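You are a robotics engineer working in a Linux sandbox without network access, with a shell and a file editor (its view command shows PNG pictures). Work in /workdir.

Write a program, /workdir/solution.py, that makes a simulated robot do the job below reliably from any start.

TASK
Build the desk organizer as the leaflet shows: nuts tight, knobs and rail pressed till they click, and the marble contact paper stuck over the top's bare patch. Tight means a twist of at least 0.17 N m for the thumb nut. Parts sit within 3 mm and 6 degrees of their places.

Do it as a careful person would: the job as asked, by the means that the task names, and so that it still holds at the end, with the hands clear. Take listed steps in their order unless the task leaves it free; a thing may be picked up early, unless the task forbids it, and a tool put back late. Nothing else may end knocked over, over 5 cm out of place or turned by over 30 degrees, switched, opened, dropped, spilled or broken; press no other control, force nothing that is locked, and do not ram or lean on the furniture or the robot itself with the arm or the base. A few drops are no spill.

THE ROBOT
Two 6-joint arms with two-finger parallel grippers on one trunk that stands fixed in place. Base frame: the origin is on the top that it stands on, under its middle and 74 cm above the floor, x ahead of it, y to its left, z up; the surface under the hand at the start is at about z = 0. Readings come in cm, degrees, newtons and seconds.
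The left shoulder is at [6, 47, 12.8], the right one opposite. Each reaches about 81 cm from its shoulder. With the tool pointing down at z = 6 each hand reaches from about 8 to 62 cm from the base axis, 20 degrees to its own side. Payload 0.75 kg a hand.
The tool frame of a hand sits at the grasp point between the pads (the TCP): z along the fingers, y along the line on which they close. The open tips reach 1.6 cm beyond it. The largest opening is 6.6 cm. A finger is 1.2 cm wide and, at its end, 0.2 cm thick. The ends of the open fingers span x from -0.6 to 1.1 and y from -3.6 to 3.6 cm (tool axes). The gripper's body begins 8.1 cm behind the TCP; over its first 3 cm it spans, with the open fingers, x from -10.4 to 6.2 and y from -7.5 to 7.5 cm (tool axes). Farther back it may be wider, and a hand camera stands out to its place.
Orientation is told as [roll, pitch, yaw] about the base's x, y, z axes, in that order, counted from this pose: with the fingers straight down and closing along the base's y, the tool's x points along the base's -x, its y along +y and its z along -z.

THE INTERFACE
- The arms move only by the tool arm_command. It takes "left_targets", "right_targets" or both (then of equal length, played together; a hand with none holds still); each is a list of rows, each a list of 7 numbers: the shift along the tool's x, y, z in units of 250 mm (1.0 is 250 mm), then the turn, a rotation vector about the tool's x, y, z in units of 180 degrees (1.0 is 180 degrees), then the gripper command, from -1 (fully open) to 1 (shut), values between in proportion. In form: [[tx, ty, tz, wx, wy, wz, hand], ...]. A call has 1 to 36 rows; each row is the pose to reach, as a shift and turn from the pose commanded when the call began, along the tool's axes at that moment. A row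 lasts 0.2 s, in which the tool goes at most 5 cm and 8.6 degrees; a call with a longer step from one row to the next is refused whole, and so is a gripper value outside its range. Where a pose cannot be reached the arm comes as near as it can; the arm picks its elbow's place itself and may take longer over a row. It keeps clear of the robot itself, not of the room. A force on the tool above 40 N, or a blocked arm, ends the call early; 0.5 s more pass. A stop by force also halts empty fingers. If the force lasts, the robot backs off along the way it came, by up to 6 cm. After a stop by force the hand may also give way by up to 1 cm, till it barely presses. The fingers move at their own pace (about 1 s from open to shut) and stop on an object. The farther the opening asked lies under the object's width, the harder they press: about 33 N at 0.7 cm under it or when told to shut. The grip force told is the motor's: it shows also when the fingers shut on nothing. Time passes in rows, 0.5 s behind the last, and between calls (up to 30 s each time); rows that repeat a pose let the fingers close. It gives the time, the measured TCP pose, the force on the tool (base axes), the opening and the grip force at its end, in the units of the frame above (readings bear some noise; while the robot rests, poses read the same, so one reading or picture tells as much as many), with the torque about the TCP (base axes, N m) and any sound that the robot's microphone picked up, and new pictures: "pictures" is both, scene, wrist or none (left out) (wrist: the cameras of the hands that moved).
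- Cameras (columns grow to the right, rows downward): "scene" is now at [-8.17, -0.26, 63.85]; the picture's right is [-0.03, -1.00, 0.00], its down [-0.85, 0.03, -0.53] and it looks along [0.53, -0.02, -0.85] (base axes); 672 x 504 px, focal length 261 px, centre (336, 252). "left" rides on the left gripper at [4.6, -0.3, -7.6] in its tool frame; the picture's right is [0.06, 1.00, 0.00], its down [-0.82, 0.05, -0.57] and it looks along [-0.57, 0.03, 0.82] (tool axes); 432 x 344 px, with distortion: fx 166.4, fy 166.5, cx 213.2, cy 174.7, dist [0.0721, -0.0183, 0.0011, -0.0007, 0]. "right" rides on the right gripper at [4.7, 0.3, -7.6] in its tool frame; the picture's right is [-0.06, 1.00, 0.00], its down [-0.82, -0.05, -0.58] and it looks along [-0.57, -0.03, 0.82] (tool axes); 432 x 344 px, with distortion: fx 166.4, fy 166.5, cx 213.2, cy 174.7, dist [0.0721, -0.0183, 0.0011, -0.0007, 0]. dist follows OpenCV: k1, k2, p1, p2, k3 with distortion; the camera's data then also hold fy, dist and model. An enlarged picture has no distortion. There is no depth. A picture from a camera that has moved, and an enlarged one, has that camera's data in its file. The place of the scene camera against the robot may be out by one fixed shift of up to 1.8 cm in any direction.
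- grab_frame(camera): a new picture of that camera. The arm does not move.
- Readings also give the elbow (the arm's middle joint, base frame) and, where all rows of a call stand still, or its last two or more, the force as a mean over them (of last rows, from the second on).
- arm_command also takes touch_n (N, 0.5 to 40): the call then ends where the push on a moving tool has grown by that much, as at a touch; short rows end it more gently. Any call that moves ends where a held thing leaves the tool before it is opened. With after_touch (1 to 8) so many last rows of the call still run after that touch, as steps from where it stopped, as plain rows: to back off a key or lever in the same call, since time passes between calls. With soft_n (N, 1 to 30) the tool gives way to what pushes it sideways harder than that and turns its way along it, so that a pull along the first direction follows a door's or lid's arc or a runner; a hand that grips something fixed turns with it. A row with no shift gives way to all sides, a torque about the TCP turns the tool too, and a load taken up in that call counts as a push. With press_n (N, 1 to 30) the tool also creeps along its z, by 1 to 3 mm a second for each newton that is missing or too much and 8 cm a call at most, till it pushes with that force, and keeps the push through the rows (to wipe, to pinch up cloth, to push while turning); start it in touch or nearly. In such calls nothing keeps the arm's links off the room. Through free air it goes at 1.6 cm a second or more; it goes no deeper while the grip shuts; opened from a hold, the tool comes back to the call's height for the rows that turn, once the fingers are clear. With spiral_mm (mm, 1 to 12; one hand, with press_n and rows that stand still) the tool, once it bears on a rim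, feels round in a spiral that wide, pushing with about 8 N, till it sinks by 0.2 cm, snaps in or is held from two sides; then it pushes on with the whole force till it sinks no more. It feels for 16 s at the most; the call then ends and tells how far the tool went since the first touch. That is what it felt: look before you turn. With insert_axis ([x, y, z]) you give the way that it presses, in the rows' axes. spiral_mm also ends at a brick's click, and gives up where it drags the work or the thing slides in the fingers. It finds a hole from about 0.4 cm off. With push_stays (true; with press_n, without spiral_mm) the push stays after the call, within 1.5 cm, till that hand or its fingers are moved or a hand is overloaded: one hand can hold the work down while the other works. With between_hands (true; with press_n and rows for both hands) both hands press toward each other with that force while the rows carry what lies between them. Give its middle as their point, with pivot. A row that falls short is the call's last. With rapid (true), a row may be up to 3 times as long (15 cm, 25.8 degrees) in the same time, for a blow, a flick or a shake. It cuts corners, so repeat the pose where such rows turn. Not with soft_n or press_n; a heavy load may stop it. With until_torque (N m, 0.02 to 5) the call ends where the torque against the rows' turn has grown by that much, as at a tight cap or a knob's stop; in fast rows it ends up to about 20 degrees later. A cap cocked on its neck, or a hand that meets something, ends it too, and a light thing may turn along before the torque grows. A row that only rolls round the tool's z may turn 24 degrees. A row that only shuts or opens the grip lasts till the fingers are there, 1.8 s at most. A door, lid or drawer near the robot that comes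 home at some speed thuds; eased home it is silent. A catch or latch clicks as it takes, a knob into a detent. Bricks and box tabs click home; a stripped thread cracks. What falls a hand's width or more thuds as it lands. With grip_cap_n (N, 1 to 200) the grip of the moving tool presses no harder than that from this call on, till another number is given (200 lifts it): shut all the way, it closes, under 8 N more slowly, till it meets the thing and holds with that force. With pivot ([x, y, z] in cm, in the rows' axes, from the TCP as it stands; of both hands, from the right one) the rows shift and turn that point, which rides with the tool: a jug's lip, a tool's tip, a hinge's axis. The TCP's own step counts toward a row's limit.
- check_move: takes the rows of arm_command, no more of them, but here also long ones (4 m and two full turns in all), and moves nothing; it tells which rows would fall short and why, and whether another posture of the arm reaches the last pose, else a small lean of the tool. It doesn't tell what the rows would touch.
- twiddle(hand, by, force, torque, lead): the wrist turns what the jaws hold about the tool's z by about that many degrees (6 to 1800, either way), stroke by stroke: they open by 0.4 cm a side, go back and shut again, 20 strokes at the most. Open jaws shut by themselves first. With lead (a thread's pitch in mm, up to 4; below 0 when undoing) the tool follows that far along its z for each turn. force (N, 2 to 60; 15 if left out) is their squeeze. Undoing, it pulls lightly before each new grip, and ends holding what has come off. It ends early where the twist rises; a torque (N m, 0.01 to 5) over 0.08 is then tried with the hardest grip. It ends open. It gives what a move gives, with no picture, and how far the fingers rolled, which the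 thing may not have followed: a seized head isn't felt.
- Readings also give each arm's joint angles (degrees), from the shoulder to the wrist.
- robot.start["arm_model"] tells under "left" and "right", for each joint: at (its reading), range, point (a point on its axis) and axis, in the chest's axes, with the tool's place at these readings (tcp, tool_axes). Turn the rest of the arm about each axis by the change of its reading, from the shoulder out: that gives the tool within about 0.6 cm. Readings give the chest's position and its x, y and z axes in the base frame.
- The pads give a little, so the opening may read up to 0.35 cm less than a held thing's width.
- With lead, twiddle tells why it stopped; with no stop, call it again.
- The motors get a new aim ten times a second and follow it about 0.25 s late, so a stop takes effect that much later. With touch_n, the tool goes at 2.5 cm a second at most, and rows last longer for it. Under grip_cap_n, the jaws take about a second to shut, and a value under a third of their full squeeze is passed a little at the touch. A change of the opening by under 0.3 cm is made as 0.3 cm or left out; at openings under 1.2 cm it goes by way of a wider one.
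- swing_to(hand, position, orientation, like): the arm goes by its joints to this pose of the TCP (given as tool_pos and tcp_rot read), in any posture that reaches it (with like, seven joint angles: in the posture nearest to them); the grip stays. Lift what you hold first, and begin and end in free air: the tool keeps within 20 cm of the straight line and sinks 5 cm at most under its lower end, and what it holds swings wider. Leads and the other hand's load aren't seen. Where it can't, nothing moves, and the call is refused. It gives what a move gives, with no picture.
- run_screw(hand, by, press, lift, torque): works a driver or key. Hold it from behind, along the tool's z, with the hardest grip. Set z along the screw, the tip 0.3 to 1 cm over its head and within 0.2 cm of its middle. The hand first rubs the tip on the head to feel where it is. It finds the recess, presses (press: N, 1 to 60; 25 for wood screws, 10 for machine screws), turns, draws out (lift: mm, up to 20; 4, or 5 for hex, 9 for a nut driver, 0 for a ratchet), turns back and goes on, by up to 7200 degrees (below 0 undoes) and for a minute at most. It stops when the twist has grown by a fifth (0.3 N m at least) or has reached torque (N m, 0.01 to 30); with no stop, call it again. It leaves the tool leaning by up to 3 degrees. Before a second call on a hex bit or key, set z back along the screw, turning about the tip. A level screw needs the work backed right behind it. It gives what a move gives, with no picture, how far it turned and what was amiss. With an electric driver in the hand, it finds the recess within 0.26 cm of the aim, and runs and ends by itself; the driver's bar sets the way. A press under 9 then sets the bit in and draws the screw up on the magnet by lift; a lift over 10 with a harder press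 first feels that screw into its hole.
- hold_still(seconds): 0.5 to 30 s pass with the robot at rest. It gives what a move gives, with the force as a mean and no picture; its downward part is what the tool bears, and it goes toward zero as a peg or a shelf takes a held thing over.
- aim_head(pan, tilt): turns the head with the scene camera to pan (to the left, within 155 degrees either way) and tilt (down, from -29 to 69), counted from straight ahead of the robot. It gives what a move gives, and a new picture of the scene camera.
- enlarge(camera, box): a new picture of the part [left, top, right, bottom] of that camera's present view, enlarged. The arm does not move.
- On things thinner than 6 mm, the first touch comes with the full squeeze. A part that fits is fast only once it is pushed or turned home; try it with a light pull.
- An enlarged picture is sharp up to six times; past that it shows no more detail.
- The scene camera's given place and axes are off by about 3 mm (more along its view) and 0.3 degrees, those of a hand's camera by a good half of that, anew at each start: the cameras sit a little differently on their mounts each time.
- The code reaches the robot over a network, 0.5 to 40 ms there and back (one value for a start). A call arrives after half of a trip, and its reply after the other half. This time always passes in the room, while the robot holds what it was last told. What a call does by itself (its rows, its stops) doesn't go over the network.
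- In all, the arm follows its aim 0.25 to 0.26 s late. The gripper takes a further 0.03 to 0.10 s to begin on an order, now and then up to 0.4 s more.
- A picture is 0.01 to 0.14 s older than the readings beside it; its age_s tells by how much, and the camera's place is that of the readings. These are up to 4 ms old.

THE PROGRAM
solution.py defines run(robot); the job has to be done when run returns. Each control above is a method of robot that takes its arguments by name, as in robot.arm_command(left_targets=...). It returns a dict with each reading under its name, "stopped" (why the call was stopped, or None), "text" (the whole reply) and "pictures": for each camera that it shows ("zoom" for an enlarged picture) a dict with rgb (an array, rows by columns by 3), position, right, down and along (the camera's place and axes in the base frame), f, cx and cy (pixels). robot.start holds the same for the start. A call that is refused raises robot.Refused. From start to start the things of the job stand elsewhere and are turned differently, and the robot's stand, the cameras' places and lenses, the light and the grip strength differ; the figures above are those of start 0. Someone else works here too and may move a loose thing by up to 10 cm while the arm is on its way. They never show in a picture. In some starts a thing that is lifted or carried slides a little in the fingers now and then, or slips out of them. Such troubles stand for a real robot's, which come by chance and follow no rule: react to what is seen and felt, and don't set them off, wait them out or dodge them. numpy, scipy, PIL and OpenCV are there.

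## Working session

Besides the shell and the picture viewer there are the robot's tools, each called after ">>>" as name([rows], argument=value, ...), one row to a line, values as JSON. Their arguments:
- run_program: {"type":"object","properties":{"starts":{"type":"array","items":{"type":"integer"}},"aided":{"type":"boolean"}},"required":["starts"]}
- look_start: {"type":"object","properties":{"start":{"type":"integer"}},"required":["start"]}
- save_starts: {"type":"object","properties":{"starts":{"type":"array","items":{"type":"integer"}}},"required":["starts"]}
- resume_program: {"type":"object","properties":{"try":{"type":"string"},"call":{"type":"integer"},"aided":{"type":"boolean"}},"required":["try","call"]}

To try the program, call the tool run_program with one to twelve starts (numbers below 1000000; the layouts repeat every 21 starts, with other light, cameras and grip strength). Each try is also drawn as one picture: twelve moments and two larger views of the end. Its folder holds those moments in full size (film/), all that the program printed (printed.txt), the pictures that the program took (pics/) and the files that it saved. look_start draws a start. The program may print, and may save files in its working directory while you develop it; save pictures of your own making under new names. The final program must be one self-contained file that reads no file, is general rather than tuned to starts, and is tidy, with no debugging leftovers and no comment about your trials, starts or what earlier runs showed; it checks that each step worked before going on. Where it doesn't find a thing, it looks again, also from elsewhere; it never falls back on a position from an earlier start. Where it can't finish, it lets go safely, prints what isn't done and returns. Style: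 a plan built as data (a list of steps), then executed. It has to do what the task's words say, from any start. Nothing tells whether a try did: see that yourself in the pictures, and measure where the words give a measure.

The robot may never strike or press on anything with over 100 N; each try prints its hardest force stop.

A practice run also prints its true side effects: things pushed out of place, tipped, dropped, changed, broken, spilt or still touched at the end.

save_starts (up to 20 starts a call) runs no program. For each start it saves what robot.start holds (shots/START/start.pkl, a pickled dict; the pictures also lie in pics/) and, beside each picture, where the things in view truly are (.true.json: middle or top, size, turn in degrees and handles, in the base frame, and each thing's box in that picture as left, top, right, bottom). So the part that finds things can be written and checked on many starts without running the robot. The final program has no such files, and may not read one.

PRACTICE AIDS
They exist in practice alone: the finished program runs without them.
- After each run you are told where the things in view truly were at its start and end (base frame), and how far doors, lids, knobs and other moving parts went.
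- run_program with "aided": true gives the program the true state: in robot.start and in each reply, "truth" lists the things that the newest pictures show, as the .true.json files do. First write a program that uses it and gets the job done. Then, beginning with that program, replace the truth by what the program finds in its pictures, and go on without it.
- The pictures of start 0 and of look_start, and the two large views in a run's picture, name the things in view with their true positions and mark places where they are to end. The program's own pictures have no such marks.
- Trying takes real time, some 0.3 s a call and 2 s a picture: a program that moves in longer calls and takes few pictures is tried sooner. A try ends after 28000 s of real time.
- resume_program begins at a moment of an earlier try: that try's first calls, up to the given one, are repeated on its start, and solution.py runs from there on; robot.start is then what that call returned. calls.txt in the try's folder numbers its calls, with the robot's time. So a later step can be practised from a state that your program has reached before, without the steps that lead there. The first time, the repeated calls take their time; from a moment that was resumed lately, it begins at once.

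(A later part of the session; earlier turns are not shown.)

```bash
cd /workdir; cat src/e_shop.py
```

```text
from d_arm import *


# ----------------------------------------------------------------------------
# The desk as the program knows it: cameras, calibration, parts, and free ways between them.
# ----------------------------------------------------------------------------

FOUND = 0.62
FIXED = "fixtures"
SPOTS = np.array(list(itertools.product(np.arange(8, 57, 1.5), np.arange(-49.5, 36, 1.5), [0.0])))
DESK_TOP = (shift(z=-50.35), [200, 200, 50])
NEXT_TABLE = (shift(y=-160.5), [200, 100, 50])
# The arms keep off the sill, the wall and the things on the next table. These boxes count from the bag.
SURROUNDINGS = [(shift(45, 0, 65), [20, 200, 50]), (shift(50, 0, 0), [20, 200, 15]), (shift(5, -142, 0), [28, 20, 8])]


def distances(points, places, halves, radii=0.0):
    """For each box, how far the nearest of the points is outside it."""
    places, halves = np.asarray(places), np.asarray(halves)
    over = np.abs(places[:, :3, :3].transpose(0, 2, 1) @ (points.T - places[:, :3, 3:])) - halves[..., None]
    return (norm(np.maximum(over, 0), axis=1) + np.minimum(over.max(axis=1), 0) - radii).min(axis=1)


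def on_desk(x):
    return np.array([x[0], x[1], 0, 0, 0, x[2]])


def nudged(T, six):
    """A pose shifted and turned about its own origin, in the desk's axes."""
    return pose(T[:3, 3] + six[:3], rotation(six[3:]) @ T[:3, :3])


class Desk:
    SCENE_SPREAD = np.array([1.1, 1.1, 1.1, 0.3, 0.3, 0.3])

    def __init__(self, robot):
        self.robot = robot
        self.left, self.right = self.arms = Arm(robot, "left"), Arm(robot, "right")
        self.left.partner, self.right.partner = self.right, self.left
        self.parts, self.lost, self.last_stop = [], set(), None
        self.fixtures = [(pose(arm.kin.shoulder * [1, 1, 0]), half) for arm in self.arms
                         for half in ([10.3, 10.3, 1], [8.1, 8.1, 10], [7.1, 7.1, 17.5])]
        self.fixtures += [(np.eye(4), [6, 6, 4.5]), (np.eye(4), [3.8, 3.8, 11]), beam(8 * EZ - EX, 64 * EZ - 14 * EX, 3.3)]
        self.base = Part("base", np.eye(4))
        self.scene = robot.start["pictures"]["scene"]
        self.scene_errors = np.zeros(6)
        self.lenses = {arm.name: robot.start["pictures"][arm.name] for arm in self.arms}
        self.greys = {"scene": [], "left": [], "right": []}

    def of_kind(self, *kinds):
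        return [part for part in self.parts if part.kind in kinds]

    def loose(self, *kinds):
        return [part for part in self.of_kind(*kinds) if part.seat is None]

    def seated(self, kind, seat):
        """The part of this kind that has been brought to a seat, or None."""
        return next((part for part in self.of_kind(kind) if part.seat is not None and gap(part.seat, seat)[0] < 7), None)

    def lose(self, part):
        """Notes that a part is gone, and may have fallen over."""
        if part is not self.base:
            self.parts.remove(part)
            self.lost.add(part.kind)

    def set_base(self, place):
        self.base.pose = place
        for part in self.parts:
            if part.seat is not None:
                part.pose = place @ part.seat

    # -- pictures --

    def scene_pose(self, errors=None):
        return nudged(camera_pose(self.scene), self.scene_errors if errors is None else errors)

    def look(self, points, arm=None, border=1.0):
        """An enlarged picture of these points, from a hand's camera or else from the scene camera."""
        name, lens = (arm.name, self.lenses[arm.name]) if arm else ("scene", self.scene)
        camera = arm.tool @ arm.camera_in_hand() if arm else self.scene_pose()
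        size = np.array(lens["rgb"].shape[1::-1], float)
        seen = apply(inv(camera), points)
        depth = np.maximum(seen[:, 2:], 2.0)
        low, high = (np.clip([lens["cx"], lens["cy"]] + lens["f"] * (seen[:, :2] + edge) / depth, 0, size)
                     for edge in (-border, border))
        low, high = low.min(axis=0), high.max(axis=0)
        half = size / 2 * max(((high - low) / size).max(), 1 / 7)
        middle = np.clip((low + high) / 2, half, size - half)
        box = np.concatenate([middle - half, middle + half]).round().astype(int).tolist()
        view = View(self.robot.enlarge(camera=name, box=box)["pictures"]["zoom"], camera)
        self.mask_arms(view, arm)
        self.balance(view, self.greys[name])
        return view

    def overview(self):
        """All that the scene camera sees, put together from nine enlarged pictures."""
        height, width = self.scene["rgb"].shape[:2]
        tiles = [[self.robot.enlarge(camera="scene", box=[u, v, u + width // 3, v + height // 3])["pictures"]["zoom"]
                  for u in range(0, width, width // 3)] for v in range(0, height, height // 3)]
        rgb = np.vstack([np.hstack([tile["rgb"] for tile in row]) for row in tiles])
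        view = View(tiles[0][0] | {"rgb": rgb}, self.scene_pose())
        self.mask_arms(view, None)
        self.balance(view, self.greys["scene"])
        for seam in range(-3, 3):
            view.masked[height + seam::height] = view.masked[:, width + seam::width] = 1
        return view

    def balance(self, view, greys):
        """Takes the colour of the bare desk, in the first pictures of a camera, for white."""
        if len(greys) < 7:
            spots = SPOTS[~behind_boxes(SPOTS, view.pose[:3, 3], self.blocks(margin=1))]
            pixels = view.project(spots)[view.holds(view.project(spots), 3)]
            if len(pixels) > 40:
                grey = np.median(sample(view.rgb, pixels), axis=0) + 1
                greys.append(grey / grey[1])
        view.white = np.float32(np.median(greys or [np.ones(3)], axis=0))

    def mask_arms(self, view, owner):
        view.masked = np.zeros(view.rgb.shape[:2], np.uint8)
        for arm in self.arms:
            pieces = [apply(arm.tool, finger_points(arm.width, side, levels))
                      for side in (-1, 1) for levels in (FINGER[:4, 0], FINGER[3:5 if arm is owner else None, 0])]
            if arm is not owner:
                boxes = arm.boxes()
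                pieces += [apply(place, CORNERS * half) for place, half in boxes[:4] + boxes[6:]]
            for piece in pieces:
                seen = apply(inv(view.pose), piece)
                if seen[:, 2].min() > 1:
                    cv2.fillConvexPoly(view.masked, cv2.convexHull(view.pixels(seen).astype(np.int32)), 1)
        view.masked = cv2.dilate(view.masked, np.ones((7, 7), np.uint8))

    def blocks(self, *but, margin=0.1):
        return [box for part in self.parts if part not in but for box in part.shape.blocks(part.pose, margin)]

    def freedom(self, part, doubt, first, rides):
        """A part's pose as a function of the fitted numbers, their spread, and the spans over which to try them."""
        own, holder, before, base = slice(first, first + 6), self.holder(part), part.pose, self.base.pose
        swing = min(np.degrees(1.3 * doubt / np.ptp(part.shape.rows[:, 0], axis=0).max()), 25)
        if holder:
            pad, swing = holder.tool @ pose(PAD), max(swing, 7 * doubt)
            rest = inv(pad) @ before
            # Seen end-on, the tilt of a knob cannot be told.
            swing = 0.4 if part.kind == "knob" and rest[0, 2] > 0.3 else swing
            return (lambda x: pad @ twist(x[own]) @ rest, [doubt / 2, 0.05, doubt / 2, 0.7, swing, 0.7],
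                    {first: doubt, first + 2: doubt, first + 4: swing})
        loose = [doubt / 2, *[min(5 * doubt, 3)] * 2] if part.seat is not None else [0.05, 1, 1] if part.kind in PANELS else [0.02] * 3
        turns = {} if looks_round(part.kind, before) else {first + 5: swing}
        return (lambda x: nudged(base, rides * x[:6]) @ inv(base) @ nudged(before, x[own]),
                [doubt, doubt, *loose, swing if turns else 0.01], {first: doubt, first + 1: doubt} | turns)

    def measure(self, views, doubts, least=FOUND):
        """Corrects the poses of parts (part: by how many cm it may be out). Tells whether all of them were found."""
        RECORD(self, views, doubts)
        roofs = [top for top in self.of_kind("top") if top.seat is not None and self.base in doubts and top not in doubts]
        doubts = dict.fromkeys([self.base] * (self.base in doubts) + roofs, 0.06) | doubts
        places, spans, groups, spread = {}, {}, {}, []
        for k, (part, doubt) in enumerate(doubts.items()):
            rides = part.seat is not None and self.base in doubts
            places[part], own_spread, spans[part] = self.freedom(part, doubt, 6 * k, rides)
            spread += own_spread
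            groups[part] = [Sighting(view, part.shape, places[part], lambda x, n=n, view=view: view.pose @ twist(x[n:n + 6]),
                                     self.blocks(part), COLOURS.get(part.kind),
                                     [*range(6 * rides), *range(6 * k, 6 * k + 6), *range(n, n + 6)])
                            for n, view in zip(itertools.count(6 * len(doubts), 6), views)]
        for view in views:
            spread += [0.01] * 3 + [0.03] * 3 if view is views[0] else [0.07] * 3 + [0.15] * 3
        sightings, x = sum(groups.values(), []), np.zeros(len(spread))
        for roof in roofs:
            groups[roof] = groups[self.base] = groups[roof] + groups[self.base]
        for part, doubt in doubts.items():
            if doubt > 0.3:
                x = scan(groups[part], x, spans[part], doubt)
        x, _ = fit(sightings, spread, (0.4, 0.2, 0.1), x)
        SHOW(sightings, x)
        for part, group in groups.items():
            part.count, part.support = sum(sighting.count for sighting in group), support(group)
        found = [part for part in doubts if part.support > least]
        for k, part in enumerate(doubts):
            note('  measure', part.kind, support(groups[part]), [s.count for s in groups[part]], x[6 * k:6 * k + 6])
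        for part in found:
            self.put(part, places[part](x))
        return len(found) == len(doubts)

    def holder(self, part):
        return next((arm for arm in self.arms if arm.held is part), None)

    def put(self, part, place):
        """Notes that a part is at this pose."""
        part.pose = place = twist(twist_of(place))
        if self.holder(part):
            part.grasp = inv(self.holder(part).tool) @ place
        elif part is self.base:
            self.set_base(place)
        elif part.seat is not None:
            part.seat = inv(self.base.pose) @ place

    # -- calibration --

    def camera_for(self, numbers, arm, q):
        if arm is None:
            return self.scene_pose(numbers[34:40])
        errors = numbers[:17] if arm is self.left else numbers[17:34]
        return arm.camera_in_hand(errors) if q is None else arm.tool_at(q, errors) @ arm.camera_in_hand(errors)

    def adjust(self, records, base):
        """Fits the errors of both arms and all cameras to what the cameras saw of the base and the fingers."""
        spread = np.concatenate([Arm.SPREAD, Arm.SPREAD, self.SCENE_SPREAD, [3, 3, 3]])
        numbers = np.concatenate([self.left.errors, self.right.errors, self.scene_errors,
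                                  (self.base.pose - base)[:2, 3], [wrap(yaw_of(self.base.pose) - yaw_of(base))]])

        def miss(record, numbers):
            arm, q, seen, weight = record
            place = np.eye(4) if arm and q is None else nudged(base, on_desk(numbers[40:]))
            return weight @ twist_of(inv(place @ seen) @ self.camera_for(numbers, arm, q))

        for round_ in range(3):
            information, pull = np.diag(spread ** -2.0), -numbers / spread ** 2
            for record in records:
                now, jacobian = miss(record, numbers), np.zeros((6, len(numbers)))
                own = {self.left: range(17), self.right: range(17, 34), None: range(34, 40)}[record[0]]
                for k in [*own, 40, 41, 42]:
                    jacobian[:, k] = (miss(record, numbers + 1e-2 * np.eye(len(numbers))[k]) - now) / 1e-2
                trust = 1 / (1 + now @ now / 12) if round_ or record is not records[-1] else 1
                information += trust * jacobian.T @ jacobian
                pull -= trust * jacobian.T @ now
            numbers = numbers + np.linalg.solve(information, pull)
        self.left.errors, self.right.errors, self.scene_errors = numbers[:17], numbers[17:34], numbers[34:40]
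        for arm in self.arms:
            arm.tool = arm.tool_at(arm.q)
        self.set_base(nudged(base, on_desk(numbers[40:])))
        return [float(norm(miss(record, numbers))) for record in records]

    def locate_camera(self, view, shape, place, spread, reach, blocks=()):
        """The camera's pose against a shape that it sees, a weight for errors in it, and the fit's support."""
        sighting = Sighting(view, shape, lambda x: place, lambda x: view.pose @ twist(x), list(blocks))
        swivel = np.degrees(reach / norm((place - view.pose)[:3, 3]))
        sighting.colour = green if shape is self.base.shape else None
        x = scan([sighting], np.zeros(6), {3: swivel, 4: swivel, 5: swivel}, reach)
        sighting.colour = None
        x, information = fit([sighting], spread, np.geomspace(reach / 2, 0.05, 6), x)
        floor = np.diag(np.square([0.02, 0.02, 0.02, 0.06, 0.06, 0.1]))
        weight = np.linalg.cholesky(np.linalg.inv(np.linalg.inv(information + 1e-3 * np.eye(6)) + floor)).T
        return inv(place) @ view.pose @ twist(x), weight, sighting.support

    def viewpoints(self, arm):
        """Postures from which the hand's camera sees the base, as unlike each other as can be."""
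        found = []
        for heading, tilt, spin, distance in itertools.product(range(0, 360, 45), (12, 32, 50), (0, 90, 180, 270), (13, 20)):
            T = turn(EZ, heading) @ turn(EY, tilt) @ turn(EZ, spin) @ TOOL_DOWN
            T = pose(apply(self.base.pose, [0, 0, DECK]), T) @ shift(-1, 0, -distance)
            found += [q for q in arm.postures(T, 12) if 25 < q[4] and abs(q[3]) < 60 and abs(q[5]) < 110
                      and T[2, 3] > 11 and self.room(arm, [q]) > 3.5]
        scale = np.array([2, 1.5, 1, 1.5, 1.2, 0.5])
        chosen = [min(found, key=lambda q: norm((q - arm.q) * scale))]
        while len(chosen) < 6:
            chosen.append(max(found, key=lambda q: min(norm((q - c) * scale) for c in chosen)))
        tour = chosen[:1]
        for _ in range(5):
            tour.append(min((c for c in chosen if not any(c is t for t in tour)), key=lambda c: np.abs(c - tour[-1]).max()))
        return tour

    def calibrate(self, arms):
        """Finds the errors of the scene camera and of these arms, and corrects the parts that were seen with the old ones."""
        base, shape = self.base.pose, self.base.shape
        before = self.scene_pose()
        view = self.look(self.base.corners())
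        records = [(None, None, *self.locate_camera(view, shape, base, [3] * 6, 2.0, self.blocks(self.base))[:2])]
        misses = self.adjust(records, base)
        for arm in arms:
            for q in self.viewpoints(arm):
                self.travel(arm, q, rest=2)
                known = sum(record[0] is arm for record in records)
                if known == 0:
                    view = self.look(apply(arm.tool, FINGERS.rows[:, 0]), arm, 0.3)
                    view.pose, view.masked = arm.camera_in_hand(), None
                    records.append((arm, None, *self.locate_camera(view, FINGERS, np.eye(4), Arm.SPREAD[11:], 0.4)[:2]))
                view = self.look(self.base.corners(), arm, 1.5)
                seen, weight, support = self.locate_camera(view, shape, self.base.pose, [1.5] * 3 + [5] * 3,
                                                           3.5 if known < 4 else 1.5, self.blocks(self.base))
                if support > 0.7:
                    records.append((arm, arm.q, seen, weight))
                    misses = self.adjust(records, base)
                    note('cal', arm.name, round(support, 2), np.round(misses, 1))
            self.travel(arm, Arm.REST)
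        for part in self.parts:
            if part is not self.base:
                eye, ray = self.scene_pose()[:3, 3], (self.scene_pose() @ inv(before))[:3, :3] @ (part.pose - before)[:3, 3]
                part.pose = pose(eye + ray * (part.pose[2, 3] - eye[2]) / ray[2], part.pose)
        note('errors', self.left.errors, self.right.errors, self.scene_errors)
        if any(sum(record[0] is arm and miss < 6 for record, miss in zip(records, misses)) < 5 for arm in arms):
            raise Trouble("the hand cameras do not agree on where the base is")

    def watch(self, arm, points, side, rises=(25, 40, 55), beside=()):
        """Brings a hand's camera to where it sees these points, if it can be from along the line side.
        It leaves room for the postures beside, which the other arm is going to take."""
        middle = points.mean(axis=0)
        distance = np.clip(2 * norm(points - middle, axis=1).max(), 23, 28)
        taken = [box for q in (None, *beside) for box in arm.partner.boxes(q)]
        blocks, options = taken + self.blocks(arm.partner.held, margin=-0.1), []
        for heading, rise in itertools.product(range(0, 360, 20), rises):
            outward = (turn(EZ, heading) @ turn(EY, -rise))[:3, 0]
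            cost = 4 * behind_boxes(points, middle + distance * outward, blocks).mean() - 3 * abs(outward @ side)
            for flip, far in itertools.product((1, -1), (1.0, 1.3)):
                camera = frame(middle + far * distance * outward, -outward, flip * np.cross(outward, EZ))
                T = camera @ turn(EY, 12) @ pose(-arm.mount[:3, 3])
                options += [(cost + far + abs(q[3]) / 90 + (q[4] < 15), q) for q in arm.postures(T, 8)]
        for _, q in sorted(options, key=lambda option: option[0])[:90]:
            if distances(arm.body(q, hand_points(OPEN)[0])[0], *zip(*taken)).min() > 3.5 and self.room(arm, [q], OPEN) > 3:
                self.travel(arm, q, OPEN, rest=1)
                return True
        return False

    # -- free ways --

    def clearances(self, arm, path, opening=None, load=None, but=(), partner=True):
        """How near the hand, its load and the forearm come to each part along a path of joint angles.
        The desk's top and the other arm are given under None, the fixtures under FIXED."""
        local, radii = hand_points(arm.width if opening is None else opening)
        if load is not None:
            local, radii = np.concatenate([local, load]), np.append(radii, np.zeros(len(load)))
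        radii = np.append(radii, [3.8] * 12)
        spans = [4] * 12 + [12, 8 if load is None else 4 + norm(load, axis=1).max()]
        rows = [(None, *box) for box in [DESK_TOP] + arm.partner.boxes() * partner] + [(FIXED, *box) for box in self.fixtures]
        rows += [(part, *box) for part in self.parts if part is not arm.held and part not in but
                 and (part.kind != "paper" or part.seat is None)
                 for box in part.shape.blocks(part.pose, 0.0)]
        owners, places, halves = (np.array(column, kind) for column, kind in zip(zip(*rows), (object, float, float)))
        least = np.full(len(rows), 5.0)
        for q in path:
            points, spine = arm.body(q, local)
            near = distances(spine, places, halves, spans) < least
            least[near] = np.minimum(least[near], distances(points, places[near], halves[near], radii))
        return {owners[k]: least[k] for k in np.argsort(-least)}

    def room(self, arm, path, opening=None, load=None):
        return min(self.clearances(arm, path, opening, load).values())

    def free_way(self, arm, start, end, opening):
        """Postures from start to end, raised at the shoulder over whatever is in between, and the room at each; or None."""
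        load = arm.held.bulk(arm.held.grasp) if arm.held else None
        count = int(max(np.abs(end - start).max() / 6, gap(arm.tool_at(start), arm.tool_at(end))[0] / 2.5)) + 2
        straight = np.linspace(start, end, count)
        ends = [min(self.room(arm, [q], opening, load), 3.0) - 0.3 for q in (start, end)]
        places = np.array([arm.tool_at(q)[:3, 3] for q in straight])
        slope = min(0.2, 0.015 * count)
        wanted = np.minimum(2.7, np.minimum(ends[0] + slope * norm(places - places[0], axis=1),
                                            ends[1] + slope * norm(places - places[-1], axis=1)))
        steps, shoulder = np.abs(np.arange(count) - np.arange(count)[:, None]), np.eye(6)[1]
        raises, rooms, tried = np.zeros(count), np.zeros(count), np.full(count, -1.0)
        while (raises != tried).any():
            for k in np.flatnonzero(raises != tried):
                rooms[k], tried[k] = self.room(arm, [straight[k] - raises[k] * shoulder], opening, load), raises[k]
            raises = (raises + 3 * (rooms < wanted) - 2.5 * np.maximum(steps - 1, 0)).max(axis=1)
            if raises.max() > 45:
                return None
        for q, height, room in zip((start, end), raises[[0, -1]], ends):
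            if self.room(arm, q - np.arange(0, height + 1, 1.5)[:, None] * shoulder, opening, load) < min(room - 0.1, 0.4):
                return None
        return [*zip(straight - raises[:, None] * shoulder, np.minimum(rooms, np.append(ends[0], rooms[:-1]))), (end, ends[1])]

    def detours(self, arm, start, end):
        """Lists of postures to pass on the way, the shortest first: some beside either end, some drawn up."""
        first, last = ([[], *([near] for aside in (lifted(T, 6), T @ shift(z=-6), shift(-9, 0, 3) @ T)
                              if (near := arm.solve(aside, q, 50)) is not None)] for q in (start, end) for T in [arm.tool_at(q)])
        high = [np.where([1, 0, 0, 0, 0, 1], q, Arm.REST) for q in (start, end)]
        return sorted((a + b + c for b in ([], high[:1], high[1:], high) for a in first for c in last), key=len)

    def travel(self, arm, q, opening=None, rest=0):
        """Takes the arm to a posture by its joints."""
        arm.exit = []
        if not arm.aim_known:
            with contextlib.suppress(self.robot.Refused):
                arm.swing(arm.q)
        if opening is not None:
            arm.opening = opening
        way = functools.cache(lambda start, end: self.free_way(arm, np.array(start), np.array(end), max(arm.width, arm.opening)))
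        for detour in self.detours(arm, arm.goal, q):
            ways = list(itertools.starmap(way, itertools.pairwise(map(tuple, [arm.goal, *detour, q]))))
            if all(ways):
                path, rooms = zip(*sum(ways, []))
                arm.play(path, np.interp(rooms, [1.5, 4.5], [8, 24]), rest)
                if np.abs(arm.q - q).max() > 6:
                    note('posture missed', arm.q, q)
                    arm.swing(q)
                return
        raise Trouble(f"the {arm.name} arm finds no free way")

    def retire(self, arm):
        if np.abs(arm.q - Arm.REST).max() > 5:
            self.travel(arm, Arm.REST)

    def clear_view(self):
        """Takes both arms to rest, the higher hand first."""
        for arm in sorted(self.arms, key=lambda arm: -arm.tool[2, 3]):
            try:
                self.retire(arm)
            except Trouble:
                arm.back_off(2.5)
        for arm in self.arms:
            self.retire(arm)

    def nearest_arms(self, points):
        return sorted(self.arms, key=lambda arm: norm(points.mean(axis=0) - arm.kin.shoulder))


def SHOW(*_):
    pass


RECORD = SHOW


def note(*words):
    print(*(np.round(w, 2) if isinstance(w, (np.ndarray, float)) else w for w in words))
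```

```bash
cd /workdir; sed -n 1,290p src/h_steps.py
```

```text
from g_skills import *


# ----------------------------------------------------------------------------
# The steps of the leaflet.
# ----------------------------------------------------------------------------

TIGHT = 0.17
ROLL_FRICTION = 0.13


def survey(desk, _kind, _seat):
    """Finds the things on the desk, and calibrates the cameras and the arms on the base."""
    for arm in desk.arms:
        arm.swing(Arm.REST)
    desk.scene = desk.robot.aim_head(pan=0, tilt=55)["pictures"]["scene"]
    desk.parts = [desk.base]
    view = desk.overview()
    find_base(desk, view)
    desk.calibrate([])
    view.pose = desk.scene_pose()
    hunt(desk, view, [None], THINGS)
    desk.fixtures += [(pose(bag.pose[:3, 3]) @ place, half) for bag in desk.of_kind("bag") for place, half in SURROUNDINGS]
    desk.calibrate(desk.arms)
    if not desk.measure([desk.look(desk.base.corners())], {desk.base: 0.2}, 0.75):
        raise Trouble("the base has moved")


def best_base_pose(desk):
    """Where the base had best stand so that the arms can bring every part to it."""
    model = copy.copy(desk)
    model.base, roof = Part("base", desk.base.pose), Part("top", np.eye(4), TOP_SEAT)
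    model.parts = furniture = desk.of_kind(*FURNITURE, "rail")
    places, halves = zip(*model.blocks(*desk.of_kind("rail")), *desk.fixtures)
    jobs = [(step, part, all_stops(model, part, take_site(part), desk.arms, 9.0))
            for step in PLAN if step.bring in (fit_wall, fit_top, lay_paper, fit_rail) for part in desk.of_kind(step.kind)[:1]]

    def off_centre(T):
        return norm([(T[0, 3] - 30) / 10, (T[1, 3] - 1) / 16]) + 4 * ramp(T[0, 3], 22, 17)

    def trouble(T):
        room = distances(desk.base.corners(T), places, halves).min()
        return 4 + off_centre(T) + abs(yaw_of(T) + 90) / 20 + ramp(room, 2.5, 0) ** 2 + 999 * (room < 0.7)

    def job_costs(T):
        model.parts = [*furniture, model.base, roof]
        model.set_base(T)
        for step in PLAN:
            if step.bring in (start_nut, fit_drawer, fit_knob):
                place = T @ step.seat
                arms = [desk.left if place[1, 3] > roof.pose[1, 3] else desk.right] if step.kind == "nut" else desk.arms
                stops = all_stops(model, Part(step.kind, lifted(T, 99)), seat_site(step.kind, place), arms, 0.0)
                yield stops[0].cost / 2 if stops else 25
        for step, part, takes in jobs:
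            model.parts = [*furniture, model.base] + [roof] * (step.kind not in PANELS)
            # The base creeps while the walls go in, and there is little room to spare for the top.
            creeps = [flat_pose(k, 1.2, -2.5 * k) for k in (-1, 1)] if step.kind == "top" else spins(1)
            cost = max(direct_leg(model, part, takes, seat_site(step.kind, T @ creep @ step.seat))[0] for creep in creeps)
            yield min(cost, 9 if step.kind == "rail" else 25)

    poses = itertools.starmap(flat_pose, itertools.product(range(17, 35), range(-14, 11), range(-105, -14, 15)))
    options = [(off_centre(desk.base.pose) + 20 * (abs(wrap(yaw_of(desk.base.pose) + 70)) > 45), desk.base.pose),
               *sorted(((trouble(T), T) for T in poses), key=lambda option: option[0])]
    best = (300, desk.base.pose)
    for tries in range(200):
        if best[0] < max(min(16 + tries, 33), options[0][0]):
            break
        cost, T = options[0]
        for cost in itertools.accumulate(job_costs(T), initial=cost):
            if cost > best[0]:
                break
        else:
            best = (cost, T)
        note('trial', T[:2, 3], yaw_of(T), np.array([cost]))
        options = [(cost, other) for cost, other in options if norm((other - T)[:2, 3]) > 2.5 or other[:2, 0] @ T[:2, 0] < 0.99]
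    return best[1]


def set_out_base(desk, kind, _seat):
    base = desk.base
    base.home = base.home or seat_site(kind, best_base_pose(desk))
    for _ in range(3):
        if np.less(gap(base.pose, base.home.places[0]), (0.9, 2.0)).all():
            return
        set_down(desk, *fetch(desk, kind, base.home))
        desk.clear_view()
        if not desk.measure([desk.look(base.corners(), border=2)], {base: 1.5}):
            raise Trouble("the base is not where it was put")


def fit_wall(desk, kind, seat):
    """Dips one corner into the slot, draws it against the slot's side and then its end, and lowers the other corner."""
    job = Fitting(desk, kind, desk.base, seat)
    arm, half = job.arm, SHAPES[kind].boxes[0][1]
    signs = np.array([-1 if apply(job.stop.hold.tool, PAD)[0] > 0.5 else 1, np.sign(job.stop.spin[1, 1]), 1])
    corner = half * signs * [1, 1, -1]

    def tipped(x, y, z, lean, dip):
        return (pose(signs * [x, y, z + SLOT_DEPTH]) @ turn_about(corner, EY, signs[0] * dip)
                @ turn_about(corner, EX, -signs[1] * lean))

    def lower(moves):
        """Makes these moves, and gives how high each end then is over the slot's floor."""
        for move in moves:
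            arm.move(job.tool(move), speed=2)
            note('    way', (job.offset(corner) - SLOT_DEPTH * EZ) * signs)
        if job.offset(corner)[2] < SLOT_DEPTH / 2:
            desk.put(job.part, job.part.pose @ twist(twist_of(inv(job.part.pose) @ job.place) * [0, 0, 1, 0, 1, 0]))
        job.look(0.25, least=0.8)
        note('  down', job.offset(corner) * signs, job.offset(corner * [-1, 1, 1]) * signs)
        return [job.offset(half * [k, 0, -1])[2] for k in (-1, 1)]

    # The long back panel turns level in the fingers as it goes down, so there the hand keeps some of its dip.
    # It is left leaning a little towards the uprights, since nothing would keep it from sagging the other way.
    dip, (inset, slide, kept, rest) = 4, (-0.3, 0.5, 0.0, 0.0) if kind == "upright" else (-0.2, 0.55, 2.0, -1.5)
    arm.move(job.tool(tipped(-0.45, inset, 1.5, WALL_LEAN, dip)), rest=1)
    job.watch(job.part.corners(shift(z=0.8)), job.place[:3, 1])
    for beyond, farther in ((0.3, 0.0), (0.45, 0.3), (0.2, -0.1), (0.35, 0.5)):
        for doubt, height in ((1.3, 0.5), (0.3, 0.2)):
            job.look(doubt)
            job.line_up(tipped(-0.45, inset, height, WALL_LEAN, dip), 0.08, point=corner)
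        job.line_up(tipped(-0.45, inset, -0.22, WALL_LEAN, dip), 0.15, 1.5, corner)
        note('    way', 'dipped', (job.offset(corner) - SLOT_DEPTH * EZ) * signs)
        way = [(-0.45, beyond, -0.5, WALL_LEAN, dip)] * 2 + [(-0.45, 0.15, -0.6 + 0.03 * kept, 1, dip)]
        way += [(slide + farther, 0, -0.5 - 0.07 * kept, 0, dip), (slide + farther, 0, -0.6 - 0.1 * kept, 0, (dip + kept) / 2)]
        way += [(x, 0, z - 0.2 * kept, rest, kept) for x, z in ((0.3, -0.8), (0.1, -0.95), (0.1, -0.7))]
        ends = lower([tipped(*point) for point in way])
        if min(ends) < 0.35 < max(ends):
            # One end rides on the deck, so the other is drawn against its own end of the slot.
            low = np.sign(ends[0] - ends[1])
            ends = lower([shift(0.55 * low - job.offset()[0], 0, -0.1) @ inv(job.place) @ job.part.pose,
                          *(shift(x * low) @ tipped(0, 0, z, rest, 0) @ turn(EY, -low * kept / 2)
                            for x, z in ((0.4, -0.7), (0.1, -0.9), (0, -0.7)))])
        if max(ends) < 0.35:
            return job.let_go()
        TRUTH(desk, kind)
        arm.move(lifted(arm.tool, 1.5), job.tool(tipped(-0.45, inset, 1.0, WALL_LEAN, dip)), rest=1, speed=4)
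    raise Trouble(f"the {kind} does not go into its slot")


def stroke(desk, top, way, speed):
    """Leads the shut fingertips through these points, which count from the middle of the top's face."""
    middle = np.mean(way, axis=0) * [1, 1, 0]
    moves = [pose(top.pose[:3, :3] @ (point - middle)) for point in way]
    corners = itertools.product(*zip(np.min(way, axis=0)[:2], np.max(way, axis=0)[:2]), [1])
    stop = reach_for(desk, top, touches(middle + 0.4 * EZ, -EZ, (0, 12, 24)),
                     [pose(1.15 * top.pose[:3, :3] @ (corner - middle)) for corner in corners])
    desk.measure([desk.look(top.corners(), eye) for eye in (stop.arm, None)], {desk.base: 0.6})
    stop.arm.move(*(move @ top.pose @ stop.hold.tool for move in moves), speed=speed)
    stop.arm.move(*stop.arm.exit)


def fit_top(desk, kind, seat):
    """Threads the top onto the studs, front edge down, and lets it slide off the fingers."""
    job = Fitting(desk, kind, desk.base, seat)
    job.arm.move(job.tool(shift(z=3.0) @ turn(EX, 8)), rest=1)
    job.watch(np.vstack([job.part.corners(shift(z=2.0)), desk.base.corners(inv(seat))]), job.place[:3, 0])
    job.eyes = [job.helper, None] if job.helper in job.eyes else [None]
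    job.look(1.3)
    for radius in (0.08, 0.25, 0.4):
        job.line_up(shift(z=2.1) @ turn(EX, 8), 0.05, 0.3)
        job.look()
        job.line_up(shift(z=2.1) @ turn(EX, 8), 0.05, 0.3)
        circle = [pose(apply(spin, [radius, 0, 1.5])) @ turn(EX, 8) for spin in spins(8)]
        way = [shift(z=1.5) @ turn(EX, 8), *circle, shift(z=1.15) @ turn(EX, 10)]
        job.arm.move(*(job.tool(move) for move in way), speed=2)
        job.look(0.5)
        note('  studs', [job.offset(k * STUD_X * EX).round(2) for k in (-1, 1)])
        if max(job.offset(k * STUD_X * EX)[2] for k in (-1, 1)) < 1.6:
            return job.let_go(shift(z=0.4))
        job.arm.move(lifted(job.arm.tool, 1.2), speed=3, rest=1)
        job.look(0.8)
    raise Trouble("the top does not go onto the studs")


def seat_top(desk, kind, seat):
    """Where the top hangs on a stud, the fingertips rub it round lightly till it drops; a hard push would skew the walls."""
    top = desk.seated(kind, seat)
    desk.measure([desk.look(top.corners(), border=6)], {desk.base: 0.4, top: 0.5})
    for x in (-STUD_X, STUD_X):
        if apply(inv(seat) @ top.seat, x * EX)[2] > 0.4:
            circle = [apply(spin, [0.45, 0, -0.4]) for spin in spins(8)]
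            stroke(desk, top, [[0.8 * x, 0, 0]] + np.array([EZ, -0.4 * EZ, *circle, *circle, EZ]), 4)
    desk.put(top, desk.base.pose @ seat)


def regrip(arm, middle, angle):
    """Takes hold of a nut anew, with the wrist rolled to this angle."""
    if arm.width < 2.1:
        raise Trouble("the fingers came off the nut")
    arm.grip(NUT_HOLD.opening)
    arm.roll(angle - arm.rolled)
    arm.settle(frame(middle, -EZ, arm.tool[:3, 1]), np.zeros(3), tolerance(EZ, 0.1, 0.15, 1.5), 3)
    if arm.grip(0.0) < 2.1:
        raise Trouble("the fingers missed the nut")


def wind(arm, strokes):
    """Turns the nut between the fingers clockwise, in short bites once it resists. Tells whether it came up tight."""
    middle, free, bites = arm.tool[:3, 3].copy(), [ROLL_FRICTION] * 5, []
    for _ in range(strokes):
        regrip(arm, middle, 90 * (len(bites) % 2) - 160)
        middle[2] = max(middle[2] - 0.07, ROOF + NUT_HOLD.tool[2, 3] - 0.05)
        if bites:
            middle[:2] = arm.tool[:2, 3]
        while arm.rolled < 125:
            torque = arm.roll(21 if bites and bites[-1] > 1.5 * TIGHT else 39.5)[arm.name + "_torque"][2]
            friction = min(np.median(free), 1.25 * ROLL_FRICTION)
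            if torque > friction + 0.7 * TIGHT:
                bites.append(torque - friction)
                note('  bite', arm.name, arm.rolled, np.median(free), bites[-1], arm.width, arm.tool[:3, 3] - middle, arm.heard)
                break
            free = [*free, torque][:13]
        if np.greater(bites, 1.15 * TIGHT).sum() >= 6:
            return True
    return False


def start_nut(desk, kind, seat):
    """Sets a nut on its stud and runs it most of the way down; one nut tightened alone would lever the top up."""
    job = Fitting(desk, kind, desk.base, seat)
    job.hover(STUD_TOP - ROOF + 0.2, border=5)
    job.feel_in(STUD_TOP - ROOF, 0.3)
    job.release(shift(z=0.2))
    wind(job.arm, 5)
    job.let_go(shift(z=0.2))


def tighten_nuts(desk, kind, _seat):
    """Each hand takes a nut. While one turns, the other holds the organizer, with its long side turned away."""
    nuts, angles = sorted(desk.of_kind(kind), key=lambda nut: -nut.pose[1, 3]), {}
    for arm, nut, other in zip(desk.arms, nuts, nuts[::-1]):
        desk.put(nut, desk.base.pose @ shift(MIDDLE + np.copysign(STUD_X, nut.seat[0, 3]), 0, ROOF + 0.1))
        reach_for(desk, nut, [NUT_HOLD], arms=[arm])
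        desk.measure([desk.look(nut.corners(), eye, 5) for eye in (arm, None)], {desk.base: 0.5})
        x, y, _ = apply(inv(arm.tool), other.pose[:3, 3])
        arm.hold, angles[arm] = NUT_HOLD, np.clip(wrap(arm.rolled + np.degrees(np.arctan2(y, x))), -155, 155)
        arm.roll(angles[arm] - arm.rolled)
        T = frame(apply(nut.pose, NUT_HOLD.tool[:3, 3]), -EZ, arm.tool[:3, 1])
        arm.exit = [lifted(T, 3)]
        arm.move(T, speed=4)
        arm.settle(T, np.zeros(3), tolerance(EZ, 0.06, 0.1, 1.0))
        arm.grip(0.0)
    for arm, nut in zip(desk.arms, nuts):
        middle = np.append(arm.tool[:2, 3], ROOF + NUT_HOLD.tool[2, 3])
        if not nut.fast:
            if not wind(arm, 25):
                raise Trouble("a nut does not come up tight")
            nut.fast, nut.seat[2, 3] = True, ROOF
            regrip(arm, middle, angles[arm])
    for arm, nut in zip(desk.arms, nuts):
        let_go(desk, arm, nut)


def lay_paper(desk, kind, seat):
    """Trails the sheet onto the top on its far edge, where the glue does not take, and keeps it in line while tipping it flat."""
    job = Fitting(desk, kind, desk.seated("top", TOP_SEAT), inv(TOP_SEAT) @ seat)
    arm = job.arm
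    job.part.grasp = inv(lifted(job.stop.tool, -1.2)) @ job.place
    arm.move(*(job.tool(move) for move in TRAIL[::-1]), speed=6, rest=2)
    job.watch(job.part.corners(TRAIL[0]), EZ)
    job.eyes = [job.helper, None] if job.helper in job.eyes else [None]
    job.look(1.2)
    job.line_up(TRAIL[0], 0.05, 0.3, PAPER_EDGE)
    for angle in (13, 11, 9, 7, 5.2, 3.5):
        job.look()
        arm.take_stock()
        arm.move(job.tool(page(angle)), speed=1, rest=1)
        note('   page', angle, job.offset(PAPER_EDGE), twist_of(inv(job.place) @ job.part.pose)[3:])
    for _ in range(3):
        job.look()
        if max(norm(job.offset(PAPER_EDGE + x * EX)[:2]) for x in (-7, 7)) < 0.17:
            break
        job.line_up(page(4), 0.05, 0.4, PAPER_EDGE)
    TRUTH(desk, kind)
    for angle in (1.5, -1.5):
        arm.take_stock()
        arm.move(job.tool(page(angle)), speed=0.6, rest=2)
        note('   page', angle, job.offset(PAPER_EDGE), twist_of(inv(job.place) @ job.part.pose)[3:])
    job.release()
    job.part.fast, job.host.shape = True, make_top()
    arm.opening, arm.exit = 1.2, []
    arm.move(lifted(arm.tool, 0.2), rest=3)
    arm.back_off(3.5)


def smooth_paper(desk, _kind, _seat):
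    """Dabs the sheet down all over, from the middle outwards."""
    spots = [(side * x, PATCH_Y + y) for side in (-1, 1) for x in np.linspace(0.8, 7, 5) for y in (-1.8, 1.8)]
    stroke(desk, desk.seated("top", TOP_SEAT), np.array([(*spot, z) for spot in spots for z in (0.6, 0.6, -0.4, -0.4, 0.6)]), 9)
```

```bash
cd /workdir; sed -n 290,560p src/h_steps.py
```

```text
    stroke(desk, desk.seated("top", TOP_SEAT), np.array([(*spot, z) for spot in spots for z in (0.6, 0.6, -0.4, -0.4, 0.6)]), 9)


def fit_rail(desk, kind, seat):
    job = Fitting(desk, kind, desk.seated("top", TOP_SEAT), inv(TOP_SEAT) @ seat)
    job.hover(PEG + 0.2, angle=0.25)
    for wiggle in (0.6, 1.2, 1.8):
        job.feel_in(PEG, 0.22, wiggle)
        job.look(0.5)
        note('  pegs', [job.offset(x * EX).round(2) for x in (-7, 7)])
        if max(job.offset(x * EX)[2] for x in (-7, 7)) < PEG - 0.12:
            job.part.fast = press(job.arm, PAD, -EZ, (6, 10))
            return job.let_go(shift(z=0.1))
        job.arm.move(lifted(job.arm.tool, 1.3), speed=3, rest=1)
        job.aim(PEG + 0.2, angle=0.25)
    raise Trouble("the rail's pegs do not find their holes")


def click_rail(desk, kind, seat):
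    """The bar would slip in the fingers before the pegs click, so the shut tips press on its middle, crosswise."""
    rail = desk.seated(kind, seat)
    if rail.fast:
        return
    stop = reach_for(desk, rail, [hold for hold in touches([0, 0, 4.1], -EZ, (0, 12, 24)) if abs(hold.tool[1, 0]) > 0.97])
    arm, arm.heard = stop.arm, ""
    desk.measure([desk.look(rail.corners(), eye, 3) for eye in (arm, None)], {desk.base: 0.5, rail: 0.2})
    T = rail.pose @ stop.hold.tool
    arm.move(lifted(T, 0.5), speed=5)
    arm.settle(lifted(T, 0.3), TIP, tolerance(EZ, 0.07, 0.15, 1.5))
    arm.nudge(TIP, [-0.6 * EZ], tolerance(EZ, 0.03, 0.1, 2.0))
    rail.fast = press(arm, TIP, -EZ, (7, 12, 16, 20, 23, 26, 29))
    arm.back_off(3)
    if not rail.fast:
        rail.seat = None
        raise Trouble("the rail did not click")
    desk.put(rail, desk.base.pose @ seat)


def fit_drawer(desk, kind, seat):
    """Steers one back corner into the bay, then the other, and slides the drawer in as far as the fingers allow."""
    job = Fitting(desk, kind, desk.base, seat)
    arm, corner = job.arm, np.array([3.5, 0, -4.85])
    arm.move(job.tool(shift(0, 0.5, 11.2)), rest=1)
    job.watch(job.part.corners(shift(z=8)), EZ)
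    job.look(0.8)

    def steered(x, z, yaw):
        return shift(x, 0.3, z) @ turn_about(corner, EY, yaw)

    job.line_up(steered(-0.45, 10.1, 5), 0.06, point=corner)
    job.look()
    entry = [steered(-0.45, 9.3, 5)] * 2 + [steered(0.4, 9.3, 5)] * 2 + [steered(0.3, 8.0, 3)]
    for way in (entry, [steered(0.05, 7.3, 0), inv(job.planned) @ job.stop.place]):
        arm.move(*(job.tool(move) for move in way), speed=3)
        job.look(0.6)
        if job.offset(corner)[2] > way[-1][2, 3] + 0.65:
            raise Trouble("the drawer caught on its bay")
    job.let_go(shift(z=job.offset()[2]))


def shut_drawer(desk, kind, seat):
    """Pushes with the fingertips: upright while the drawer is far out, then slanting to get under the top's edge."""
    drawer, outward = desk.seated(kind, seat), -desk.base.pose[:3, 1]
    for height, leans, short in ((0.2, (60, 70), 2.2), (-1.3, (40, 50, 60), -0.45)):
        out = (inv(seat) @ drawer.seat)[2, 3]
        if short > 0 and out < short + 1:
            continue
        way = [pose((max(short, 0) - out) * outward), pose(outward)]
        stop = reach_for(desk, drawer, touches([0, height, 4.85], -EZ, leans), way, lead=pose(outward))
        desk.measure([desk.look(desk.base.corners(), eye) for eye in (stop.arm, None)], {desk.base: 0.5})
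        T = desk.base.pose @ seat @ shift(z=short) @ stop.hold.tool
        stop.arm.move(pose(outward) @ drawer.pose @ stop.hold.tool, T, T, pose(outward) @ T, speed=4)
        stop.arm.back_off(3)
        desk.put(drawer, desk.base.pose @ seat @ shift(z=max(short + 0.3, 0)))


def fit_knob(desk, kind, seat):
    """Presses a knob into a drawer while the other hand holds the organizer down."""
    drawer, top = desk.seated("drawer", seat), desk.of_kind("top")[0]
    job = Fitting(desk, kind, drawer, shift(z=4.85 - PEG))
    job.eyes = [job.arm, job.helper, None]
    job.hover(PEG + 0.5, angle=1.0)
    stop = reach_for(desk, top, touches([seat[0, 3] - MIDDLE, 0.5, 0.4], -EZ, (0, 15, 30)), arms=[job.helper])
    job.helper.move(lifted(stop.tool, -0.1), speed=3)
    job.helper.push(TIP, -26 * EZ)
    for forces in ((6, 10, 13, 15), (8, 13, 17, 20), (8, 13, 17, 20)):
        job.aim(PEG + 0.2, 1.0)
        job.feel_in(PEG, 0.2)
        peg, inward = job.part.grasp[:3, 3], -job.place[:3, 2]
        if not press(job.arm, peg, inward, (3, 6, 8, 10, 12)):
            job.look()
            job.circle(0.25)
        if press(job.arm, peg, inward, forces):
            # One more push takes the drawer right home, and sets the back panel straight.
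            for force in (10, 17, 17, 0):
                job.arm.push(peg, force * inward)
            job.part.fast = True
            job.let_go()
            return job.helper.move(*job.helper.exit)
        job.arm.move(job.tool(shift(z=PEG + 0.6)), speed=2, rest=1)
    raise Trouble("the knob did not click")


def fit_cup(desk, kind, seat):
    job = Fitting(desk, kind, desk.base, seat)
    job.hover(DECK - seat[2, 3] + 0.2)
    job.feel_in(DECK - seat[2, 3], 0.25)
    job.let_go()


# ----------------------------------------------------------------------------
# The plan, and its execution.
# ----------------------------------------------------------------------------

@dataclass
class Step:
    """bring takes a part of this kind to its seat on the base, and finish does the rest.
    The part is then expected to have sagged like this, and may be so many cm proud."""
    name: str
    kind: str = None
    seat: np.ndarray = None
    bring: object = None
    finish: object = None
    sag: np.ndarray = field(default_factory=shift)
    proud: float = 0.3


SIDES = (("left", -1), ("right", 1))
BAYS = [(side, shift(MIDDLE + 4 * k, -0.2, DECK + 2.35) @ turn(EX, 90)) for side, k in SIDES]
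WALLS = [*(Step(f"the {side} upright", "upright", flat_pose(MIDDLE + 8 * k, -0.4, -90 if k < 0 else 90, 3.8), fit_wall)
           for side, k in (("left", -1), ("middle", 0), ("right", 1))),
         Step("the back panel", "back", shift(MIDDLE, 4.9, 3.8), fit_wall, sag=turn_about(-2.8 * EZ, EX, 3))]
PLAN = [
    Step("look over the desk", finish=survey),
    Step("set out the base", "base", finish=set_out_base),
    *(replace(wall, name=f"{verb} {wall.name}") for verb in ("fit", "check") for wall in WALLS),
    Step("lay the top on", "top", TOP_SEAT, fit_top, seat_top),
    *(Step(f"start the {side} nut", "nut", shift(MIDDLE + k * STUD_X, 0, ROOF), start_nut, proud=1.2) for side, k in SIDES),
    Step("tighten the nuts", "nut", finish=tighten_nuts),
    Step("stick the paper over the patch", "paper", shift(MIDDLE, PATCH_Y, ROOF), lay_paper, smooth_paper),
    Step("press the rail in", "rail", shift(MIDDLE, RAIL_Y, ROOF - PEG), fit_rail, click_rail),
    *(Step(f"slide the {side} drawer in", "drawer", bay, fit_drawer, shut_drawer) for side, bay in BAYS),
    *(Step(f"press the {side} knob in", "knob", bay @ shift(z=4.85 - PEG), fit_knob) for side, bay in BAYS),
    Step("set the tall cup in", "tall cup", shift(12.5, 2.9, 1.0), fit_cup),
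    Step("set the short cup in", "short cup", shift(12.5, -2.9, 1.0), fit_cup),
]


def misfit(part, step):
    """How far a part is beside its seat and proud of it, and how much it is tilted."""
    off = inv(step.seat @ step.sag) @ part.seat
    return norm(off[:2, 3]), off[2, 3], angle_between(off[:3, 2], EZ)


def inspect(desk, step, proud):
    """Raises Trouble unless the step's part is seen in its seat. One that has missed it counts as loose again."""
    desk.clear_view()
    part = desk.seated(step.kind, step.seat)
    believed, limits = part.seat, (0.3 if part.kind == "paper" else 0.45, proud, 3 + 10 * proud)
    views = [desk.look(part.corners(), border=6)]
    fine = desk.measure(views, {desk.base: 0.6, part: 0.5}) and np.less(misfit(part, step), limits).all()
    note('  sits', part.kind, np.array(misfit(part, step)), part.support)
    desk.put(part, desk.base.pose @ believed)
    if fine:
        return
    check_base(desk)
    views = [desk.look(part.corners(), border=6)]
    for arm in desk.nearest_arms(part.corners()):
        if desk.watch(arm, part.corners(), desk.base.pose[:3, 0 if part.kind == "upright" else 1]):
            views.append(desk.look(part.corners(), arm, 6))
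            desk.retire(arm)
            break
    least, found = FOUND, None
    for out, doubt in ((0, 0.5), (0.6, 0.5), (0, 1.5), (2.5, 1.5), (5, 1.5)):
        desk.put(part, desk.base.pose @ believed @ shift(z=out))
        if least < 0.97 and desk.measure(views, {desk.base: 0.6, part: doubt}, least):
            least, found = part.support + 0.03, part.seat
    desk.put(part, desk.base.pose @ (believed if found is None else found))
    if found is not None:
        beside, above, tilt = misfit(part, step)
        note('  sits2', part.kind, np.array(misfit(part, step)), least - 0.03)
        if np.less((beside, above, tilt), limits).all():
            return
        if not part.fast and (beside > 0.6 or not step.finish):
            part.seat = None
        raise Trouble(f"the {part.kind} sits {10 * np.hypot(beside, above):.0f} mm and {tilt:.0f} degrees off its place")
    if not part.fast:
        desk.lose(part)
        find(desk, part.kind)
        desk.parts += [part] * (missing(desk, part.kind) > 0)
    raise Trouble(f"the {part.kind} is not to be seen in its place")


def perform(desk, step):
    if step.kind:
        check_desk(desk)
    if step.bring and not desk.seated(step.kind, step.seat):
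        step.bring(desk, step.kind, step.seat)
    if step.bring and step.finish and not desk.seated(step.kind, step.seat).fast:
        inspect(desk, step, 8.0)
    if step.finish:
        step.finish(desk, step.kind, step.seat)
    if step.bring:
        inspect(desk, step, step.proud)


def withdraw(desk):
    """Takes both hands out of the work, with whatever they still hold; one that holds the organizer down goes last."""
    for arm in sorted(desk.arms, key=lambda arm: not arm.held):
        with contextlib.suppress(Trouble, desk.robot.Refused):
            if arm.held and arm.grip(0.0) < arm.hold.width / 2 - 0.1:
                desk.lose(arm.held)
                arm.held = None
            if not arm.held and arm.opening == 0 and arm.width > 0.2:
                arm.grip(min(arm.width + 1.2, OPEN))
            if arm.exit:
                arm.move(*arm.exit, speed=4)
    with contextlib.suppress(Trouble, desk.robot.Refused):
        desk.clear_view()


def attempt(desk, step):
    """Tries a step a few times, in other postures where there are any. Gives what was wrong in the end, or None."""
    for arm in desk.arms:
        arm.shunned = []
    for tries in itertools.count(1):
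        desk.last_stop = None
        try:
            return perform(desk, step)
        except (Trouble, ValueError, desk.robot.Refused) as flaw:
            FAILED(desk, step, flaw)
            part = step.bring and desk.seated(step.kind, step.seat)
            if tries >= (2 if part and part.fast else 7):
                return flaw
            if desk.last_stop:
                desk.last_stop.arm.shunned += [desk.last_stop.q] * (5 if isinstance(flaw, OutOfReach) else 1)
        finally:
            withdraw(desk)


def empty_hands(desk):
    """Puts down whatever the hands still hold."""
    for arm in desk.arms:
        if arm.held:
            with contextlib.suppress(Trouble, desk.robot.Refused):
                park(desk, arm.held, [])
            withdraw(desk)


def run(robot):
    desk = Desk(robot)
    for k, step in enumerate(PLAN):
        flaw = attempt(desk, step)
        if flaw:
            print(f"Not done: {step.name} ({flaw}).")
        if flaw and not (step.bring and desk.seated(step.kind, step.seat)):
            empty_hands(desk)
            for later in PLAN[k + 1:]:
                print(f"Not done: {later.name}.")
            return


def SNAP(*_):
    pass


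TRUTH = FAILED = SNAP
```

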